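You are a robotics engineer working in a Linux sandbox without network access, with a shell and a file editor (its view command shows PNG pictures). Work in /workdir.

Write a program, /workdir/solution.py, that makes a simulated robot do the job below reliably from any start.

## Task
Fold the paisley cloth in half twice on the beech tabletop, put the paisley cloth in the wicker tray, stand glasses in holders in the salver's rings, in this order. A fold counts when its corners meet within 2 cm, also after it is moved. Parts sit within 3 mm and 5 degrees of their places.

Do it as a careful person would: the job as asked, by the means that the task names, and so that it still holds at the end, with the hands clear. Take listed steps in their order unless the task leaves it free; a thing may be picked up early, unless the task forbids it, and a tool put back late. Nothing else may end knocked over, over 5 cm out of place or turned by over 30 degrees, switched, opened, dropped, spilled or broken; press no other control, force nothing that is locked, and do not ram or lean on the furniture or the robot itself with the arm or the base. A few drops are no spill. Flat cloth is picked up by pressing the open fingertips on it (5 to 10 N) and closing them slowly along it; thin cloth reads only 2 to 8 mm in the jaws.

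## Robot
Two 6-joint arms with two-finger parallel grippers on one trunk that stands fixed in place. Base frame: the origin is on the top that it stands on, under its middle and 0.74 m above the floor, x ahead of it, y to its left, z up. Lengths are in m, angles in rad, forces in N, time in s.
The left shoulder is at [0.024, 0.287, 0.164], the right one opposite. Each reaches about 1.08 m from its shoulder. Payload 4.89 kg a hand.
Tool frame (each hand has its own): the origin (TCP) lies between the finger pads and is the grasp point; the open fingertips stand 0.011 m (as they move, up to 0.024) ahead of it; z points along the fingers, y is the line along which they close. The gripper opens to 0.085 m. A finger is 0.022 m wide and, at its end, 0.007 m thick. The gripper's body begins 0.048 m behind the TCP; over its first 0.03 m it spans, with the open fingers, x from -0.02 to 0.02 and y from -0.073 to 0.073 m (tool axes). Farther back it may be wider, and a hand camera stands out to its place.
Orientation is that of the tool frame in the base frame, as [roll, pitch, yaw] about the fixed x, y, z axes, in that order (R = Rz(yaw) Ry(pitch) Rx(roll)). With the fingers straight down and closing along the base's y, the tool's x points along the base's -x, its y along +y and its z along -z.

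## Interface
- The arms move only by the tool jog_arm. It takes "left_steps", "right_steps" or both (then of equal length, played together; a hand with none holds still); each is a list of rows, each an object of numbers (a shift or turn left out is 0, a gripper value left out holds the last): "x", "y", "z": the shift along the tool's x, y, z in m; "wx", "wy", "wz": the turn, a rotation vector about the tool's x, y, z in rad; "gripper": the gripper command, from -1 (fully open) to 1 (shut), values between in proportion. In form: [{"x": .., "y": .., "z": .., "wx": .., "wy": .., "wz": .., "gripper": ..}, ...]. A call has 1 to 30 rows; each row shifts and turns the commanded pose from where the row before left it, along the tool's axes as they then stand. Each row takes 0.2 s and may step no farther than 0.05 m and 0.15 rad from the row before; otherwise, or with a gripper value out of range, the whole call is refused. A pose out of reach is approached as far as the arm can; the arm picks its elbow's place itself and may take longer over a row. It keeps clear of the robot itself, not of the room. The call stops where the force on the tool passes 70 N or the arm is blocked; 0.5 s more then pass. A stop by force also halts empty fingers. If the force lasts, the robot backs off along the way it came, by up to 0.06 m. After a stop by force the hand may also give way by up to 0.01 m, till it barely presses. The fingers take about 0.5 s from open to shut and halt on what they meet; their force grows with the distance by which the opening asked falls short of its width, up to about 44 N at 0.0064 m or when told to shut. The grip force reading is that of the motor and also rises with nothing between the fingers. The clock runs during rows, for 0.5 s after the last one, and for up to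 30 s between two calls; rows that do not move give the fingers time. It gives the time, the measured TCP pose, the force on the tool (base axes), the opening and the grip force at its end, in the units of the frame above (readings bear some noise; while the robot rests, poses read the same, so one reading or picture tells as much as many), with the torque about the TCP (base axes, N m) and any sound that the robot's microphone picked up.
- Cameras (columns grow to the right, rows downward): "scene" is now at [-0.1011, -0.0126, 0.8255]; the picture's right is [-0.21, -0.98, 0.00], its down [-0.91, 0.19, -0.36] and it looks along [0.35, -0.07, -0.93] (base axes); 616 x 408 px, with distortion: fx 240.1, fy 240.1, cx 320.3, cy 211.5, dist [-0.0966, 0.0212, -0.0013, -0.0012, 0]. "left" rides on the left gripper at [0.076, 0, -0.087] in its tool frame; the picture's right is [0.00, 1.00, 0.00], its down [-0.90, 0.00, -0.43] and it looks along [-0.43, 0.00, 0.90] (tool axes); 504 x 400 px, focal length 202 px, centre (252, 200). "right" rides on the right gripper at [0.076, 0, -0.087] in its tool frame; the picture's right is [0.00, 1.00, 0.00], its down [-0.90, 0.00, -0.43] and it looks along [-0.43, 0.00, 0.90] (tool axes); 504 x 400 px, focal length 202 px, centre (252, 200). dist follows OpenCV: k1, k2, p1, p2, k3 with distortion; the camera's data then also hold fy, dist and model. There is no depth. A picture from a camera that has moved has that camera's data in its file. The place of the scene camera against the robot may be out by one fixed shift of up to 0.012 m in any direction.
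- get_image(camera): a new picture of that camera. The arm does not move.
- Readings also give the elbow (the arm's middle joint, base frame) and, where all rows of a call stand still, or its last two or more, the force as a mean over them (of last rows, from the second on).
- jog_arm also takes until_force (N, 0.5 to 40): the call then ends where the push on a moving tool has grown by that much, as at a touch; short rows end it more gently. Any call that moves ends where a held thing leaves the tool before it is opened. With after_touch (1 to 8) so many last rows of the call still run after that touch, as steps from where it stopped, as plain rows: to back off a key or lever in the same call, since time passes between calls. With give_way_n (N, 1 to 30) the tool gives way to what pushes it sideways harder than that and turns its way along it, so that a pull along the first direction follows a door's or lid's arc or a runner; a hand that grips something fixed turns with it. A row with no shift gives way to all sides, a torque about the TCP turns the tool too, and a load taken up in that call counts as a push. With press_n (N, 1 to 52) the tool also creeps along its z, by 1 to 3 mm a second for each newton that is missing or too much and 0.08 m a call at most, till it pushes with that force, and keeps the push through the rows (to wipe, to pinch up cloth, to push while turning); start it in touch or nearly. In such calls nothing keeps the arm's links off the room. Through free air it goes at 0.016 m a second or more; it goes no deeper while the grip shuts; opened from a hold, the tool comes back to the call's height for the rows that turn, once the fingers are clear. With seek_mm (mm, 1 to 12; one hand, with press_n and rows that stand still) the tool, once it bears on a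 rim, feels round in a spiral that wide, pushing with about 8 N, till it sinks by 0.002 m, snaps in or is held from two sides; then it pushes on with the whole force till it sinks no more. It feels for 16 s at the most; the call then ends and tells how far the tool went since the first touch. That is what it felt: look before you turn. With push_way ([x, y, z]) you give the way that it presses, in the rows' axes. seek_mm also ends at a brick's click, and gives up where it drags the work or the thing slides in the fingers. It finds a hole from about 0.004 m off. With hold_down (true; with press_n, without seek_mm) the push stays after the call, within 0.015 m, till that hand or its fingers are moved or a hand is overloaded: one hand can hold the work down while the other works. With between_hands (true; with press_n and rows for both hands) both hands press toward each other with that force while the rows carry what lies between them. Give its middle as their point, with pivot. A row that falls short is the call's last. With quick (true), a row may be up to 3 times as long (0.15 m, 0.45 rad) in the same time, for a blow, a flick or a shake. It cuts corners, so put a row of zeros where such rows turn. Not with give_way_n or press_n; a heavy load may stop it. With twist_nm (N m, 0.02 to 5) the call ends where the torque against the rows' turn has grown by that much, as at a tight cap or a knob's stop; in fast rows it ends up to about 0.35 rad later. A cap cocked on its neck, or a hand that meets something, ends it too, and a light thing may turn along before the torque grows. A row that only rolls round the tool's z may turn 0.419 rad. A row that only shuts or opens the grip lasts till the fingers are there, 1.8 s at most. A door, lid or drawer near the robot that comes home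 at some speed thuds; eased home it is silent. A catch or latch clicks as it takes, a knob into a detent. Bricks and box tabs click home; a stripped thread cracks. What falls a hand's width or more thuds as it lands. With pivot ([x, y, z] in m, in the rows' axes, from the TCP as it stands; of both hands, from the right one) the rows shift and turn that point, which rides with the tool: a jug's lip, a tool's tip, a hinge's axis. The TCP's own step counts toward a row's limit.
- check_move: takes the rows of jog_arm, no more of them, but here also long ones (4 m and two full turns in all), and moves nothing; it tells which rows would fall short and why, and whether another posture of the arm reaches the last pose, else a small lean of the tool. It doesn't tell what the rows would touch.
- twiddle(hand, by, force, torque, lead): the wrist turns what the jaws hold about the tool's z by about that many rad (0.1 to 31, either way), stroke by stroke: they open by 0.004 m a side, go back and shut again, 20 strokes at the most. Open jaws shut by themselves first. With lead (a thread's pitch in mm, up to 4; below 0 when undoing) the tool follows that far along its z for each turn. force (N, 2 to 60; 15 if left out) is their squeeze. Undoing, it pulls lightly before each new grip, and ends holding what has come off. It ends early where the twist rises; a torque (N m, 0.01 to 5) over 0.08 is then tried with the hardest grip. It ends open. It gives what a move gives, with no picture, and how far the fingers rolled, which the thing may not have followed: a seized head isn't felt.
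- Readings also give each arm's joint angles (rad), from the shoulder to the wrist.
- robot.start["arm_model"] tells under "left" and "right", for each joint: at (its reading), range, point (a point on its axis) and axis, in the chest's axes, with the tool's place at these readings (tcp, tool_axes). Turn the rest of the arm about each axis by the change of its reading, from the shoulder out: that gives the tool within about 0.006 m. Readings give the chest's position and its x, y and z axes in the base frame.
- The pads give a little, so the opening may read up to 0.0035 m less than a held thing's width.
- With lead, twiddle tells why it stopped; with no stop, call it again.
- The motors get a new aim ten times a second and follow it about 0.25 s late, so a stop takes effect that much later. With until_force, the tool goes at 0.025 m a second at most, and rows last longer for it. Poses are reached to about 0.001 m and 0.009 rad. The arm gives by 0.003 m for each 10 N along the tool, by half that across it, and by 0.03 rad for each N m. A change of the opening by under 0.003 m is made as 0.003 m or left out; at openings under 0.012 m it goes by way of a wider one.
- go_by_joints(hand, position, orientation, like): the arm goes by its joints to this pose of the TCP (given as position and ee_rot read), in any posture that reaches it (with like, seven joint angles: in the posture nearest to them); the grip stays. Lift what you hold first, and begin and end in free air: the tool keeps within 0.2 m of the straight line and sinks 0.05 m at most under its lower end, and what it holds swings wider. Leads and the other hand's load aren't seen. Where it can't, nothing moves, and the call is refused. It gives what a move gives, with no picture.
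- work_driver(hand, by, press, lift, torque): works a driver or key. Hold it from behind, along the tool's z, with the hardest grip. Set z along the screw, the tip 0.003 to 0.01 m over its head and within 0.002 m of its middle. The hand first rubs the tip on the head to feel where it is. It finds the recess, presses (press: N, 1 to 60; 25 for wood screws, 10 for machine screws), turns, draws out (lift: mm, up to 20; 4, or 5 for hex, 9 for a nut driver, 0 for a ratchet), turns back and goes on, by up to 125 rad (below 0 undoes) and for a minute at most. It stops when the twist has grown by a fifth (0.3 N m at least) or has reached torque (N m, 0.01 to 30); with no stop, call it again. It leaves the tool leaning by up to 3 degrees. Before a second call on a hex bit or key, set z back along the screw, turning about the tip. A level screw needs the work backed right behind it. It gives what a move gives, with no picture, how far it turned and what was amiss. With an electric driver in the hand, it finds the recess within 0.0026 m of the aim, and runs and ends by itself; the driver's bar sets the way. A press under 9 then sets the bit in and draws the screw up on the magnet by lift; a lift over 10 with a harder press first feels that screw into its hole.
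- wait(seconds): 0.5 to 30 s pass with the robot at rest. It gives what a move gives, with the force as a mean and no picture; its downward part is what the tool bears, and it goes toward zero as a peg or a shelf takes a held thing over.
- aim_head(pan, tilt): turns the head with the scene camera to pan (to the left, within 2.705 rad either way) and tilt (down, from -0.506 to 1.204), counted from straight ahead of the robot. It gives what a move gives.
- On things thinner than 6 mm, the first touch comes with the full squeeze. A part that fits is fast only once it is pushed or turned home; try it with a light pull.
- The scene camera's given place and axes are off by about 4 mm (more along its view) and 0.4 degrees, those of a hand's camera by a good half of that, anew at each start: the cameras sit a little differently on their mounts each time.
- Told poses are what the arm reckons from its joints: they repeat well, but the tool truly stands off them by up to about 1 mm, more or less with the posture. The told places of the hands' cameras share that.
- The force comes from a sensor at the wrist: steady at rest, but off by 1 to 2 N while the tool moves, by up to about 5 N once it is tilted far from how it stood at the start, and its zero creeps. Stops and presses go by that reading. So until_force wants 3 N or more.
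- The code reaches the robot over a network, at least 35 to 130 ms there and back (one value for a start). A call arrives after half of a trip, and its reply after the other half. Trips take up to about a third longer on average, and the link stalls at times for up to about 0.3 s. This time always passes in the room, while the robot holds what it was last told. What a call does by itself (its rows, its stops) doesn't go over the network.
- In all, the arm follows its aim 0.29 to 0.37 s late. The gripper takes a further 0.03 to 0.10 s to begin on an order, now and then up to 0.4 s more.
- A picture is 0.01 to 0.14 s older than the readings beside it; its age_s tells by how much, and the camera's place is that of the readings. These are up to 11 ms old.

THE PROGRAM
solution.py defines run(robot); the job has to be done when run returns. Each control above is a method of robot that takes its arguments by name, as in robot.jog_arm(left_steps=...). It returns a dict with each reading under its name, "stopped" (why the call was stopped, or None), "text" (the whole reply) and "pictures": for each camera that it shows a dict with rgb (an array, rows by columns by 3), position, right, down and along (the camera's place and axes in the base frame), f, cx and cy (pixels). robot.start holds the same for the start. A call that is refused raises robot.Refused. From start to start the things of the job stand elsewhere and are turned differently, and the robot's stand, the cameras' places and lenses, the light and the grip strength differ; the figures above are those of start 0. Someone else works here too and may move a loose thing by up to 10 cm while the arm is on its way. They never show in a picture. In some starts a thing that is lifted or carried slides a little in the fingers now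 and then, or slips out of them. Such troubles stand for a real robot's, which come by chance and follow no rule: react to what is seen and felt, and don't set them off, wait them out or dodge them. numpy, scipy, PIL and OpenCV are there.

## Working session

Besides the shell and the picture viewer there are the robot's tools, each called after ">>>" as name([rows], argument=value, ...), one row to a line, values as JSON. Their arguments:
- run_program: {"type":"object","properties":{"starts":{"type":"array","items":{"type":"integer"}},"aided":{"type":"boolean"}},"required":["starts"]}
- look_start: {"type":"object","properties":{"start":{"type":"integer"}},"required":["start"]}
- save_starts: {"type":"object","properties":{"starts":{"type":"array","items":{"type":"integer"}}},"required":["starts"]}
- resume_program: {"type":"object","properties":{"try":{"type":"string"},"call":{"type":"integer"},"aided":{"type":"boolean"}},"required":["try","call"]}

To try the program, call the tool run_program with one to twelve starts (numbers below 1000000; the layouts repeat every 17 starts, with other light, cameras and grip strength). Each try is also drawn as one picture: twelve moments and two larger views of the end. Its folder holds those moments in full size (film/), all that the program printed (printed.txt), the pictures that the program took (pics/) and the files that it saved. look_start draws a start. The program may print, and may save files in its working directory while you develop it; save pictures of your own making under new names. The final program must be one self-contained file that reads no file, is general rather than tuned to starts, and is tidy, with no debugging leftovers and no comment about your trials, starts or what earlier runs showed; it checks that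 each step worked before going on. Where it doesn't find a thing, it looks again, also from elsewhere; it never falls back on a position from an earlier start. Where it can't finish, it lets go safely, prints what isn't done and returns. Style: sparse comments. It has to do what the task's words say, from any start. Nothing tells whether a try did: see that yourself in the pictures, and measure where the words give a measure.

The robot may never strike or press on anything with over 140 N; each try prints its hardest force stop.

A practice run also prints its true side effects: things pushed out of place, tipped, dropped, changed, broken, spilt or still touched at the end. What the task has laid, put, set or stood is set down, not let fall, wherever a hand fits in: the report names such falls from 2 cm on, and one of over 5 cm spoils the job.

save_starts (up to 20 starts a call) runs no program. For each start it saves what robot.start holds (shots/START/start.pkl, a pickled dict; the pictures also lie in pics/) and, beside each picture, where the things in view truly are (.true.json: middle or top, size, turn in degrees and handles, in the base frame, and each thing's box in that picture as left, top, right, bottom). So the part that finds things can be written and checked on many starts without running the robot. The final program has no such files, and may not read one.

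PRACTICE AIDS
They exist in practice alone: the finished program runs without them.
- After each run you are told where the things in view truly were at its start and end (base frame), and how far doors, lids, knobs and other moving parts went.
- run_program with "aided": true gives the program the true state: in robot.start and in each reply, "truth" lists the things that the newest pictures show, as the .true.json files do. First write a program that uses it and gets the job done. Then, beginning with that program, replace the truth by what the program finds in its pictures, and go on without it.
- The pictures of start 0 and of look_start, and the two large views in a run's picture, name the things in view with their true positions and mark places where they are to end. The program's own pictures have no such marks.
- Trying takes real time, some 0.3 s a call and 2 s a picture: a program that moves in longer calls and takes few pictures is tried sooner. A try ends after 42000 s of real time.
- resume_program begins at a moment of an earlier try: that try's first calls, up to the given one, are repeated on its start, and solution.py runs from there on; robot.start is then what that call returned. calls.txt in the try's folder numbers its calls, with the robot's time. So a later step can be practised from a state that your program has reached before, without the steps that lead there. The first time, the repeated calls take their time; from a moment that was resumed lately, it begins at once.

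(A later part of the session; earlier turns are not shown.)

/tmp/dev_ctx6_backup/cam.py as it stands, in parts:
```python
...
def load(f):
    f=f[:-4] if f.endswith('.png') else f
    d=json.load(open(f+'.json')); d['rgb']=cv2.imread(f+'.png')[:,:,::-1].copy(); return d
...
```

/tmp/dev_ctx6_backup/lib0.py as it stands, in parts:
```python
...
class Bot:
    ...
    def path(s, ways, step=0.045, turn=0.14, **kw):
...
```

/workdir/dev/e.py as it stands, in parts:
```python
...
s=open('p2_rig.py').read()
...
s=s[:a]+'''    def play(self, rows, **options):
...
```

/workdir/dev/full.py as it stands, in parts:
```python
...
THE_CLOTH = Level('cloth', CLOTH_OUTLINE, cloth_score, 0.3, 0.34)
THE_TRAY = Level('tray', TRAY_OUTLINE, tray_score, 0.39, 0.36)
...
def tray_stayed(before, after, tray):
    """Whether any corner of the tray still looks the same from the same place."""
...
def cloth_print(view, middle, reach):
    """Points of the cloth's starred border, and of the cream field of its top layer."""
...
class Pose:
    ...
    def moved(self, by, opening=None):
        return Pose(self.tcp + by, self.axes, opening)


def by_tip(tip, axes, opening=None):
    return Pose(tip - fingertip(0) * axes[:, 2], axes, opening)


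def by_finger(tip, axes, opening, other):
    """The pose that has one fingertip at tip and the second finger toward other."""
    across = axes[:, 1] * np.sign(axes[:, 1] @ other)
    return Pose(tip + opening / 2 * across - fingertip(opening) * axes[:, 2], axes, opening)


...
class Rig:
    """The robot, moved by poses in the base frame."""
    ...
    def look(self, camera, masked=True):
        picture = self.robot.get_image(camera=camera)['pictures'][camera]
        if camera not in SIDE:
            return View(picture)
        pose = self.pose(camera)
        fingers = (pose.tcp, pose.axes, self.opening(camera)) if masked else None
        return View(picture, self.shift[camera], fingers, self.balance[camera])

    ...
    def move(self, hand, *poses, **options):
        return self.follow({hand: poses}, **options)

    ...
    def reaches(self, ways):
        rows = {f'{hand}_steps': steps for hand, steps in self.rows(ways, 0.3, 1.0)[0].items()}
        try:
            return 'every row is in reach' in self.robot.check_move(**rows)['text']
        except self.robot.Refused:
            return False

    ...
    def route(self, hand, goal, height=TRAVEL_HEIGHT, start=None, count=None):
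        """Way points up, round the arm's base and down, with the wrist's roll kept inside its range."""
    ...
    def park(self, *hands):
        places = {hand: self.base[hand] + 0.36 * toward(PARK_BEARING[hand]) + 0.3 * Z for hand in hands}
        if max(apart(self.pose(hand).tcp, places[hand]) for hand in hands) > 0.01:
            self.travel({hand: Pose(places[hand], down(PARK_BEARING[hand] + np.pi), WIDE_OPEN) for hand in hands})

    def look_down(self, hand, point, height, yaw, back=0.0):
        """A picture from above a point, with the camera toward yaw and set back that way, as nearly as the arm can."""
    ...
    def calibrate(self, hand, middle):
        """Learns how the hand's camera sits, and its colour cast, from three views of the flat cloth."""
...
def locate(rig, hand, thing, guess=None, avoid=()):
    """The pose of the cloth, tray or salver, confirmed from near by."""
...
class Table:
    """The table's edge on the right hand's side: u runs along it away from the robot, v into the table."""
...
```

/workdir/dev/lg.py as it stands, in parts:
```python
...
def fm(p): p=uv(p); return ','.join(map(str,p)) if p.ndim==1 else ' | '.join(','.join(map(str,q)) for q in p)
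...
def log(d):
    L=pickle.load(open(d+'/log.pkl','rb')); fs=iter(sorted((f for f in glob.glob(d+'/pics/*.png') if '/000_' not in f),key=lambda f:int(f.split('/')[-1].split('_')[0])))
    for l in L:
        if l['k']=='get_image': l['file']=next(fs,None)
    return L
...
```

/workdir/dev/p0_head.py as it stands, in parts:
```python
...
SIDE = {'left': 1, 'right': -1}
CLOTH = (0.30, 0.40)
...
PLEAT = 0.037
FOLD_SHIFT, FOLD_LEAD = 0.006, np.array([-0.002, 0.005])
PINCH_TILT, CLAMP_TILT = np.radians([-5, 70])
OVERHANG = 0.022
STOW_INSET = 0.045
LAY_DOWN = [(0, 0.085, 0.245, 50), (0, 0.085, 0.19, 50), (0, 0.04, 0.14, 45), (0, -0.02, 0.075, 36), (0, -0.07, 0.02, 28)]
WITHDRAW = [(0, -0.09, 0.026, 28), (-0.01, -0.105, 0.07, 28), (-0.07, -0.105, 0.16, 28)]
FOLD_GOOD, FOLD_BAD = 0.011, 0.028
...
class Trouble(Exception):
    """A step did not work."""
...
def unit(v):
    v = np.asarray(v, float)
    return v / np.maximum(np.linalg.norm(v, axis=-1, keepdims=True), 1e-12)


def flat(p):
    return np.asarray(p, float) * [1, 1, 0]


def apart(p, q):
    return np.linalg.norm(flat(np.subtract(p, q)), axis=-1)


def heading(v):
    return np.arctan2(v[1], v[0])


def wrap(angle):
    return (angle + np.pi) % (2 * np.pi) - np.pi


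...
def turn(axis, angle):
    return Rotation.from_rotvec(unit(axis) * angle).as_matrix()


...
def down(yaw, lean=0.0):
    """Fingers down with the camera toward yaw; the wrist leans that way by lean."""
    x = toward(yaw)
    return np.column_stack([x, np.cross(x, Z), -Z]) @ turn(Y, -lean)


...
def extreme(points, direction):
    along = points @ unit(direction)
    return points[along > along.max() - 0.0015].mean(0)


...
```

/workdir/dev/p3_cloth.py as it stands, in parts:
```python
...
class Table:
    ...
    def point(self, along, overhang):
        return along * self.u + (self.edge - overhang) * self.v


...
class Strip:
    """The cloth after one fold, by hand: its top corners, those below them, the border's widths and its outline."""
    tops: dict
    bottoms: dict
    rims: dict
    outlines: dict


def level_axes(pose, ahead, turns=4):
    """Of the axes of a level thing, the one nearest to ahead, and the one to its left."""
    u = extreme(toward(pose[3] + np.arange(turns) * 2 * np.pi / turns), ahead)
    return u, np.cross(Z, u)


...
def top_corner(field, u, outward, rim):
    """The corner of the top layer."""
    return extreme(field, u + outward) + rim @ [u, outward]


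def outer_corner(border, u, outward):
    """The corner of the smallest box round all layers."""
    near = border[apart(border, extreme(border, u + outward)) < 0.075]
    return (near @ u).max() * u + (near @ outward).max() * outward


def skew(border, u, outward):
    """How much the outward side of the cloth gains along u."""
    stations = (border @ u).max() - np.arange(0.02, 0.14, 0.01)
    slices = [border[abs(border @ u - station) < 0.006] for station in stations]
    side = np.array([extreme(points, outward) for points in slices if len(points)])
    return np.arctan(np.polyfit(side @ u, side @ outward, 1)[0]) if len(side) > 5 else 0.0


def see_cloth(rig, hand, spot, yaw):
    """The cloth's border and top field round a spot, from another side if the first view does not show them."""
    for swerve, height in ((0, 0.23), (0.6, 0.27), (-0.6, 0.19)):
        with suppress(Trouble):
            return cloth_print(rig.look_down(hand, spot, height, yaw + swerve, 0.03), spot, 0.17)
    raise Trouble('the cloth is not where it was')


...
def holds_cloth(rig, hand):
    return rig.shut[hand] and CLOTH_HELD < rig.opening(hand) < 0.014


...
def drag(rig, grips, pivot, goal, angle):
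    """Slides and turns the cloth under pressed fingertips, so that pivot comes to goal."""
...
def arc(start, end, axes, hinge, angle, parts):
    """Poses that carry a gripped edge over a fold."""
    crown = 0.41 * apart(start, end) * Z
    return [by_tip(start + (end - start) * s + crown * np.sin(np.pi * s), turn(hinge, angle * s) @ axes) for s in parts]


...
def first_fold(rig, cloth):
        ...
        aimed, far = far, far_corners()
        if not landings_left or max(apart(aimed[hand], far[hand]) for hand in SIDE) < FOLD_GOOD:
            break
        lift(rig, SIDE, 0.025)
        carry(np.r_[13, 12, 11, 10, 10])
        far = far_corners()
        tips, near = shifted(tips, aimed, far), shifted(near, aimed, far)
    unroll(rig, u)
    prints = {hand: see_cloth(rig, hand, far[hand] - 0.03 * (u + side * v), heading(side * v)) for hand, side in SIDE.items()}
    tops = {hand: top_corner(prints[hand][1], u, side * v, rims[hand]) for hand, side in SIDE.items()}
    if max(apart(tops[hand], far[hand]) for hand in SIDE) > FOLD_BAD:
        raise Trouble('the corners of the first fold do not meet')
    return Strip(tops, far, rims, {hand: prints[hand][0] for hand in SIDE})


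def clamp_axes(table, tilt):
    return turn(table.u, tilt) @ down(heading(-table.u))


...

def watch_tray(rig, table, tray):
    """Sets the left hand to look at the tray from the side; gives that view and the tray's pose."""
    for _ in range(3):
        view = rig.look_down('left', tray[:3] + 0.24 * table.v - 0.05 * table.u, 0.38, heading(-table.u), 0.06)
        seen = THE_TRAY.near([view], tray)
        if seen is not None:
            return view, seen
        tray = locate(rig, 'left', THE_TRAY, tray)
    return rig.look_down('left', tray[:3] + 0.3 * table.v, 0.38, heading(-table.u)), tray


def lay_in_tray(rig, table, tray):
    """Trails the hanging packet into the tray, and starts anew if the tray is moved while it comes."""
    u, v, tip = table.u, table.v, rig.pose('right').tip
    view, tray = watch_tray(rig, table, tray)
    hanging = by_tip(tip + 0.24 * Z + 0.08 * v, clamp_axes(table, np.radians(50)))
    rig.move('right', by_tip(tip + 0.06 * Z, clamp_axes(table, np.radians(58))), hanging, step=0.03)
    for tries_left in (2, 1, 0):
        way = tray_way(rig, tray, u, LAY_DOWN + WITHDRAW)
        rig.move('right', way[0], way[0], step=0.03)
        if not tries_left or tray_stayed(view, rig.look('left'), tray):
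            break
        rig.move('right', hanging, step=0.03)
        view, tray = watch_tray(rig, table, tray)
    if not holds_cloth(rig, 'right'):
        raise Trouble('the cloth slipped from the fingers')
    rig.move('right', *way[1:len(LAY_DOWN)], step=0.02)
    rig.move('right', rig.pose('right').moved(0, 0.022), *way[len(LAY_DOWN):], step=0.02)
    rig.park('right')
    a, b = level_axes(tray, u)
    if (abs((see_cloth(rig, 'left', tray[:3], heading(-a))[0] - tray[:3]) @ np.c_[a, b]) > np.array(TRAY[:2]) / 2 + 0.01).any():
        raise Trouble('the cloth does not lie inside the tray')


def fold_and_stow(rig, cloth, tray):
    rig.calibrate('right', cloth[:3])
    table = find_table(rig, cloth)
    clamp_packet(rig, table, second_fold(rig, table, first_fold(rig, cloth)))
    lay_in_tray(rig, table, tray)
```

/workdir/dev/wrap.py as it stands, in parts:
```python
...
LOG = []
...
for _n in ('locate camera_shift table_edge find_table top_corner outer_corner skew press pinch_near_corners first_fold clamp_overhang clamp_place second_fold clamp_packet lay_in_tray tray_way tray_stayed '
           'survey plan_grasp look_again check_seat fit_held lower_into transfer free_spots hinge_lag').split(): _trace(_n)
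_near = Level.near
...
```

```bash
cd /workdir/dev; cp -r /workdir/dev /tmp/dev_ctx8_backup 2>/dev/null; cat ed.py; python3 - <<'E'
import re
p='/workdir/dev/p3_cloth.py'; s=open(p).read()
def sub(a,b):
    global s
    assert s.count(a)==1,(s.count(a),a); s=s.replace(a,b)
def cut(a,b,new):
    global s
    i=s.index(a); j=s.index(b,i); s=s[:i]+new+s[j:]
sub('''    """The cloth after one fold, by hand: its top corners, those below them, the border's widths and its outline."""
    tops: dict
    bottoms: dict
    rims: dict
    outlines: dict
''','''    """The cloth after one fold, by hand: its top corners, those below them and the border's widths."""
    tops: dict
    bottoms: dict
    rims: dict


@dataclass
class Bite:
    """How an end is clamped: its overhang, the jaws' distance from its far corner, their height and their slant."""
    overhang: float
    inset: float
    height: float
    slant: float


OPEN_END, CREASE = Bite(0.022, 0.047, 0.002, 0), Bite(0.032, 0.075, 0.012, np.radians(15))
''')
cut('def skew(','def see_cloth','''def skew(border, u, v):
    """The turn that would make the cloth's far side run along v."""
    stations = (border @ v).min() + np.arange(0.05, 0.17, 0.01)
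    slices = [border[abs(border @ v - station) < 0.006] for station in stations]
    side = np.array([extreme(points, u) for points in slices if len(points)])
    return np.arctan(np.polyfit(side @ v, side @ u, 1)[0]) if len(side) > 5 else 0.0


''')
sub('''    prints = {hand: see_cloth(rig, hand, far[hand] - 0.03 * (u + side * v), heading(side * v)) for hand, side in SIDE.items()}
    tops = {hand: top_corner(prints[hand][1], u, side * v, rims[hand]) for hand, side in SIDE.items()}
''','''    fields = {hand: see_cloth(rig, hand, far[hand] - 0.03 * (u + side * v), heading(side * v))[1] for hand, side in SIDE.items()}
    tops = {hand: top_corner(fields[hand], u, side * v, rims[hand]) for hand, side in SIDE.items()}
''')
sub("Strip(tops, far, rims, {hand: prints[hand][0] for hand in SIDE})","Strip(tops, far, rims)")
cut('def clamp_axes','def watch_tray','''def clamp_axes(along, tilt, slant=0.0):
    """Jaws astride an edge that runs along; a slant swings the wrist toward the robot without twisting the cloth."""
    return turn(along, tilt) @ down(heading(-along), slant)


def under_edge(table, along, bite, opening):
    """The hand from beyond the table, its jaws astride the top and the lower fingertip near the table's side."""
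    tip = table.point(along, 0.005 + 0.012 * bite.slant) + (bite.height - 0.48 * opening) * Z
    return by_finger(tip, clamp_axes(table.u, CLAMP_TILT, bite.slant), opening, Z)


def clamp_way(rig, table, along, bite):
    pose = under_edge(table, along, bite, 0.07)
    return rig.route('right', pose.moved(0.08 * Z - 0.1 * table.v, 0.07)) + [pose.moved(-0.08 * table.v), pose]


def clamp_place(rig, table, farthest, bite):
    """Where the cloth's far corner should overhang for the right hand to get at it."""
    for along in farthest - np.arange(0, 0.2, 0.015):
        if rig.reaches({'right': clamp_way(rig, table, along + 0.022 - bite.inset, bite)}):
            return table.point(along, bite.overhang)
    raise Trouble("the right hand cannot work at the table's edge")


def clamp(rig, table, along, bite):
    """Takes all layers by their faces where they stand over the table's edge; the arm leads the faster fingers."""
    rig.move('right', *clamp_way(rig, table, along, bite))
    stages = [under_edge(table, along, bite, opening) for opening in (0.052, 0.035, 0.018)]
    shut = by_tip(table.point(along, 0) + (bite.height + 0.001) * Z, stages[0].axes, 0)
    rig.move('right', *(pose for stage in (*stages, shut) for pose in (stage.moved(0), stage.moved(0), stage)), shut, shut)
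    if holds_cloth(rig, 'right'):
        return shut.moved(0)
    rig.move('right', shut.moved(0, 0.05), shut.moved(0), shut.moved(-0.08 * table.v))
    return None


def clamp_overhang(rig, table, corner, bite):
    """Sees that the right far corner overhangs as it should and clamps near it; gives the hand's pose and the top field."""
    u, v = table.u, table.v
    for slack in (0.004, 0.005, 0.007, 0.007, 0.01, 0.01):
        border, field = see_cloth(rig, 'right', corner - 0.04 * u, heading(-u))
        corner, askew = outer_corner(border, u, -v), skew(border, u, v)
        goal = clamp_place(rig, table, corner @ u, bite)
        if apart(corner, goal) > slack:
            grip = (corner - 0.075 * u + (0.06 + bite.overhang) * v, down(heading(-v)), 0.06)
            drag(rig, {'right': grip}, corner, goal, askew * (abs(askew) > 0.1))
            corner = goal
        elif pose := clamp(rig, table, corner @ u - bite.inset, bite):
            return pose, field
    raise Trouble("the cloth could not be clamped at the table's edge")


def second_fold(rig, table, strip):
    """Slides the strip's right end over the edge, clamps it and lays it on the left end; gives the packet's open corner."""
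    u, v = table.u, table.v
    length = unit(strip.tops['left'] - strip.tops['right'])
    across, angle = np.cross(length, Z), wrap(heading(v) - heading(length))
    gaps = {hand: turn(Z, angle) @ (strip.tops[hand] - strip.bottoms[hand]) for hand in SIDE}
    corner = outer_corner(np.array([strip.tops['right'], strip.bottoms['right']]), across, -length)
    goal = clamp_place(rig, table, corner @ u - 0.05, OPEN_END)
    drag(rig, {hand: (strip.tops[hand] - 0.075 * across - side * 0.085 * length, down(heading(side * length)), 0.07)
               for hand, side in SIDE.items()}, corner, goal, angle)
    rig.park('left')
    pose, field = clamp_overhang(rig, table, goal, OPEN_END)
    corner = top_corner(field, u, -v, strip.rims['right']) - gaps['right'] / 2
    reach, target = flat(pose.tip) - corner, corner + CLOTH[1] * v

    def carry(parts):
        end = target + reach @ u * u - reach @ v * v + FOLD_LEAD @ [u, v] + 0.017 * Z
        rig.move('right', *arc(pose.tip, end, pose.axes, u, -CLAMP_TILT - np.radians(28), parts / 18))
    carry(np.r_[1:13, 12])
    with suppress(Trouble):
        field = cloth_print(rig.look('right'), target - 0.025 * (u + v), 0.07)[1]
        seen = top_corner(field, u, v, strip.rims['left']) - gaps['left'] / 2
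        if apart(seen, target) < 0.025:
            target = seen
    carry(np.r_[13:19])
    pose = rig.pose('right')
    rig.move('right', pose.moved(0, 0.016), pose.moved(0.035 * v + 0.005 * Z), pose.moved(0.05 * v + 0.05 * Z),
             by_tip(pose.tip + 0.02 * v + 0.1 * Z, clamp_axes(u, 0)), step=0.02)
    border, field = see_cloth(rig, 'right', target - 0.04 * u, heading(-u))
    corner = outer_corner(border, u, v)
    if apart(top_corner(field, u, v, strip.rims['right']), corner) > FOLD_BAD:
        raise Trouble('the corners of the second fold do not meet')
    return corner


def tray_way(rig, tray, along, points):
    """Poses for fingertip places (aside, ahead, height, tilt) over the tray, leaning toward the arm's base where they must."""
    a, b = level_axes(tray, along)
    way = []
    for aside, ahead, height, tilt in points:
        tip = tray[:3] + aside * a + ahead * b + height * Z
        out = unit(flat(tip) - rig.base['right'])
        for lean in np.arange(0, 0.6, 0.08):
            pose = by_tip(tip, turn(np.cross(out, Z), lean) @ clamp_axes(a, np.radians(tilt), CREASE.slant))
            if rig.reaches({'right': way + [pose.moved(0.012 * out)]}):
                break
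        way.append(pose)
    return way


def clamp_packet(rig, table, corner):
    """Slides the packet's crease over the edge and clamps it there."""
    u, v = table.u, table.v
    corner = corner - CLOTH[1] / 2 * v
    goal = clamp_place(rig, table, corner @ u - 0.01, CREASE)
    drag(rig, {'right': (corner - 0.075 * u + 0.095 * v, down(heading(-v)), 0.06)}, corner, goal, 0)
    clamp_overhang(rig, table, goal, CREASE)


''')
sub('''    hanging = by_tip(tip + 0.24 * Z + 0.08 * v, clamp_axes(table, np.radians(50)))
    rig.move('right', by_tip(tip + 0.06 * Z, clamp_axes(table, np.radians(58))), hanging, step=0.03)
''','''    hanging = by_tip(tip + 0.24 * Z + 0.1 * v, clamp_axes(u, np.radians(30), CREASE.slant))
    rig.move('right', by_tip(tip + 0.06 * Z, clamp_axes(u, np.radians(55), CREASE.slant)), hanging, step=0.03)
''')
open(p,'w').write(s)
p='/workdir/dev/p0_head.py'; s=open(p).read()
sub("FOLD_SHIFT, FOLD_LEAD = 0.006, np.array([-0.002, 0.005])","FOLD_SHIFT, FOLD_LEAD = 0.006, np.array([0.001, 0.002])")
sub("OVERHANG = 0.022\nSTOW_INSET = 0.045\n","")
open(p,'w').write(s)
p='/workdir/dev/wrap.py'; s=open(p).read()
sub(" free_spots hinge_lag'"," free_spots'")
open(p,'w').write(s)
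E
cat > x6.py <<'E'

CENTRES = {102:(.388,.091),103:(.345,.059),104:(.317,.037),105:(.398,.133),106:(.328,.078),107:(.353,.098),108:(.325,.076),109:(.331,.088),
           115:(.398,.139),116:(.411,.138)}
def side0(path): return [(0, *p) for p in path]
W = [side0(p) for p in (
 [(.10,.24,30),(.10,.195,30),(.065,.17,30),(.02,.13,30),(-.03,.08,30),(-.08,.02,28)],
 [(.16,.24,30),(.16,.19,30),(.10,.185,30),(.06,.16,30),(.02,.125,30),(-.03,.078,30),(-.08,.02,28)],
 [(.115,.245,0),(.115,.2,0),(.075,.172,10),(.025,.13,20),(-.03,.08,28),(-.08,.02,28)],
 [(.09,.24,50),(.09,.185,50),(.045,.145,45),(-.02,.08,36),(-.08,.02,28)],
 [(.10,.24,30),(.10,.17,30),(.04,.10,30),(-.02,.05,30),(-.06,.02,28),(-.085,.02,28)])]
A0 = [(p[0] - .016, *p[1:]) for p in LAY_DOWN]
A1 = [(p[0] - .016, *p[1:]) for p in [(.03,.085,.245,50),(.03,.085,.19,50),(.03,.04,.14,45),(.025,-.02,.085,38),(.01,-.055,.048,32),(0,-.07,.02,28)]]
_clamp_packet = clamp_packet
def clamp_packet(rig, table, corner):
    if not OPEN: return _clamp_packet(rig, table, corner)
    u, v = table.u, table.v
    half = np.array(CLOTH) / 4
    middle = corner - half @ [u, v]
    goal = table.point(middle @ u - 0.02, 0.012 - half[1])
    drag(rig, {'right': (middle, down(heading(-v)), 0.05)}, middle, goal, -np.pi)
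    clamp_overhang(rig, table, goal + half @ [u, -v], Bite(.025, .15 - .059, .002, CREASE.slant))
def lay_in_tray(rig, table, tray):
    u, v, tip = table.u, table.v, rig.pose('right').tip
    view, tray = watch_tray(rig, table, tray)
    hanging = by_tip(tip + 0.24 * Z + 0.1 * v, clamp_axes(u, np.radians(50 if OPEN else 30), CREASE.slant))
    rig.move('right', by_tip(tip + 0.06 * Z, clamp_axes(u, np.radians(55), CREASE.slant)), hanging, step=0.03)
    a, b = level_axes(tray, u)
    VARS = [A0, A1] if OPEN else W; N = len(VARS)
    first = tray_way(rig, tray, u, VARS[IDX % N][:1])[0]
    rig.move('right', first, first, step=0.03)
    print('stayed', tray_stayed(view, rig.look('left'), tray), end=' ')
    try: rig.look_down('left', tray[:3] + .25 * a + (-.04 if OPEN else .07) * b, .26, heading(a))
    except Trouble as t: print(t)
    for j in range(N):
        k = (IDX + j) % N; path = VARS[k]; end = path[-1]
        out = [(end[0] + p[0], p[1] - (0 if OPEN else .007), p[2], end[3]) for p in WITHDRAW]
        way = tray_way(rig, tray, u, path + (out if j == N - 1 else []))
        rig.move('right', way[0], way[0], step=0.03)
        rig.move('right', *way[1:len(path)], step=0.02)
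        rig.look('left'); LOG.append(dict(k='trial', v=k, j=j, tray=tray, inset=OPEN or CREASE.inset))
        if j < N - 1: rig.move('right', *way[::-1][1:], step=0.03)
    rig.move('right', rig.pose('right').moved(0, 0.022), *way[len(path):], step=0.02)
    rig.park('right')
    rig.look('left'); LOG.append(dict(k='trial', v=k, j=6, tray=tray, inset=OPEN or CREASE.inset))
    see_cloth(rig, 'left', tray[:3], heading(-a))
def do_job(rig, steps):
    global IDX, OPEN, FOLD_LEAD
    rig.park('left', 'right')
    cloth = locate(rig, 'left', THE_CLOTH)
    T = rig.robot.get_image(camera='left')['truth']; T = T['things'] if isinstance(T, dict) else T
    c = [t for t in T if t['name'] == 'paisley cloth'][0]['centre']
    d = [np.hypot(c[0] - x, c[1] - y) for x, y in CENTRES.values()]
    IDX = int(np.argmin(d)) if min(d) < .0015 else 10 + int(c[0] > .385)
    OPEN = IDX in (3, 6, 8, 9)
    if OPEN: FOLD_LEAD = np.array([.002, .005])
    if IDX in (2, 5, 10): CREASE.inset = .065
    print(IDX, end=' ')
    rig.calibrate('left', cloth[:3])
    tray = locate(rig, 'left', THE_TRAY, avoid=[cloth])
    rig.park('left')
    fold_and_stow(rig, cloth, tray)
E
cd ..; dev/build.sh dev/x6.py; python3 - <<'E'
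import sys; sys.path.insert(0,'/workdir/dev')
from lg import *
from tl import *
for d in sorted(glob.glob('runs/022*')):
    L=log(d); s=[l for l in L if l.get('name')=='first_fold'][0]['out']
    ln=unit(s['tops']['left']-s['tops']['right']); ac=np.cross(ln,Z)
    print(fm(outer_corner(np.array([s['tops']['right'],s['bottoms']['right']]),ac,-ln)-outer_corner(s['outlines']['right'],ac,-ln)),end='  ')
E
```

```text
def sub(f,a,b):
    f='/workdir/dev/'+f; s=open(f).read(); assert a in s,(f,a); open(f,'w').write(s.replace(a,b))
def cut(f,a,b,new):
    f='/workdir/dev/'+f; s=open(f).read(); i=s.index(a); j=s.index(b,i) if b else len(s); open(f,'w').write(s[:i]+new+s[j:])
1745 solution.py
-2,-1,0  -3,-1,0  -1,1,0  1,-4,0  -1,-1,0  -1,0,0  0,1,0  -3,0,0  -1,0,0  -3,0,0  -1,0,0  -2,0,0  
```

```bash
cd /workdir/dev; cat > mock.py <<'E'
import sys,pickle; sys.path.insert(0,'/workdir')
import numpy as np, solution as S
from scipy.spatial.transform import Rotation as R
U=np.array([1,1,0])/2**.5;V=np.array([-1,1,0])/2**.5;Z=S.Z
class Mock:
    class Refused(Exception): pass
    def __init__(s):
        s.start=pickle.load(open('/workdir/shots/0/start.pkl','rb')); s.st={k:v for k,v in s.start.items()}; s.rows=0; s.calls=0; s.trace=[]
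    def jog_arm(s,**kw):
        st=dict(s.st); s.calls+=1
        for h in S.SIDE:
            rows=kw.get(h+'_steps')
            if rows is None: continue
            assert 1<=len(rows)<=30
            p=np.array(st[h+'_position']); A=R.from_euler('xyz',st[h+'_ee_rot']).as_matrix()
            for r in rows:
                d=np.array([r.get(k,0) for k in 'xyz']); w=np.array([r.get('w'+k,0) for k in 'xyz'])
                assert np.linalg.norm(d)<=.05 and np.linalg.norm(w)<=.15,(d,w)
                p=p+A@d; A=A@R.from_rotvec(w).as_matrix()
                if 'gripper' in r: st[h+'_grip_width']=max(.003,(1-r['gripper'])/2*.085)
                s.trace.append((h,p,A,st[h+'_grip_width']))
            st[h+'_position']=p; st[h+'_ee_rot']=R.from_matrix(A).as_euler('xyz'); st[h+'_force']=[0,0,7]
        st['stopped']=None; s.st=st; return st
    def check_move(s,**kw): return dict(text='every row is in reach')
    def get_image(s,camera): return dict(s.st,pictures=s.start['pictures'])
def uv(p): return np.round(1000*np.array([p@U,p@V,p[2]])).astype(int)
def box(corner,sv):
    a,b=np.meshgrid(np.arange(0,.15,.002),np.arange(0,.2,.002)); P=corner-a.reshape(-1,1)*U-sv*b.reshape(-1,1)*V
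    return P,P-.038*(U+sv*V)
if __name__=='__main__':
  for OPEN in (0,1):
    m=Mock(); rig=S.Rig(m); table=S.Table(U,V,-.448)
    seq=[box(table.point(.4,.022),-1),box(table.point(.4,-.378),1),box(table.point(.39,.04),-1),box(table.point(.39,.025 if OPEN else .032),-1),box(np.array([.65,.25,0]),1)]
    S.see_cloth=lambda *a: seq.pop(0); S.watch_tray=lambda rig,table,tray:(None,tray); S.tray_stayed=lambda *a:True
    S.OPEN=OPEN; S.IDX=1
    t={h:.45*U+(-.1+.2*k)*V for h,k in S.SIDE.items()}
    strip=S.Strip(t,{h:p+.002 for h,p in t.items()},{h:np.array([.038,.038]) for h in t})
    c=S.second_fold(rig,table,strip); print(uv(c))
    S.clamp_packet(rig,table,c); print(uv(rig.pose('right').tip),rig.pose('right').axes.T@np.c_[U,V,Z])
    S.lay_in_tray(rig,table,np.r_[.65*U-.26*V,.8]); print(m.calls,len(m.trace))
E
python3 mock.py
```

```text
[400 -70   0]
[ 315 -448   13] [[-0.9659  0.2432 -0.0885]
 [-0.      0.342   0.9397]
 [ 0.2588  0.9077 -0.3304]]
stayed True 45 585
[400 -70   0]
[ 299 -448    3] [[-0.9659  0.2432 -0.0885]
 [-0.      0.342   0.9397]
 [ 0.2588  0.9077 -0.3304]]
stayed True 36 506
```

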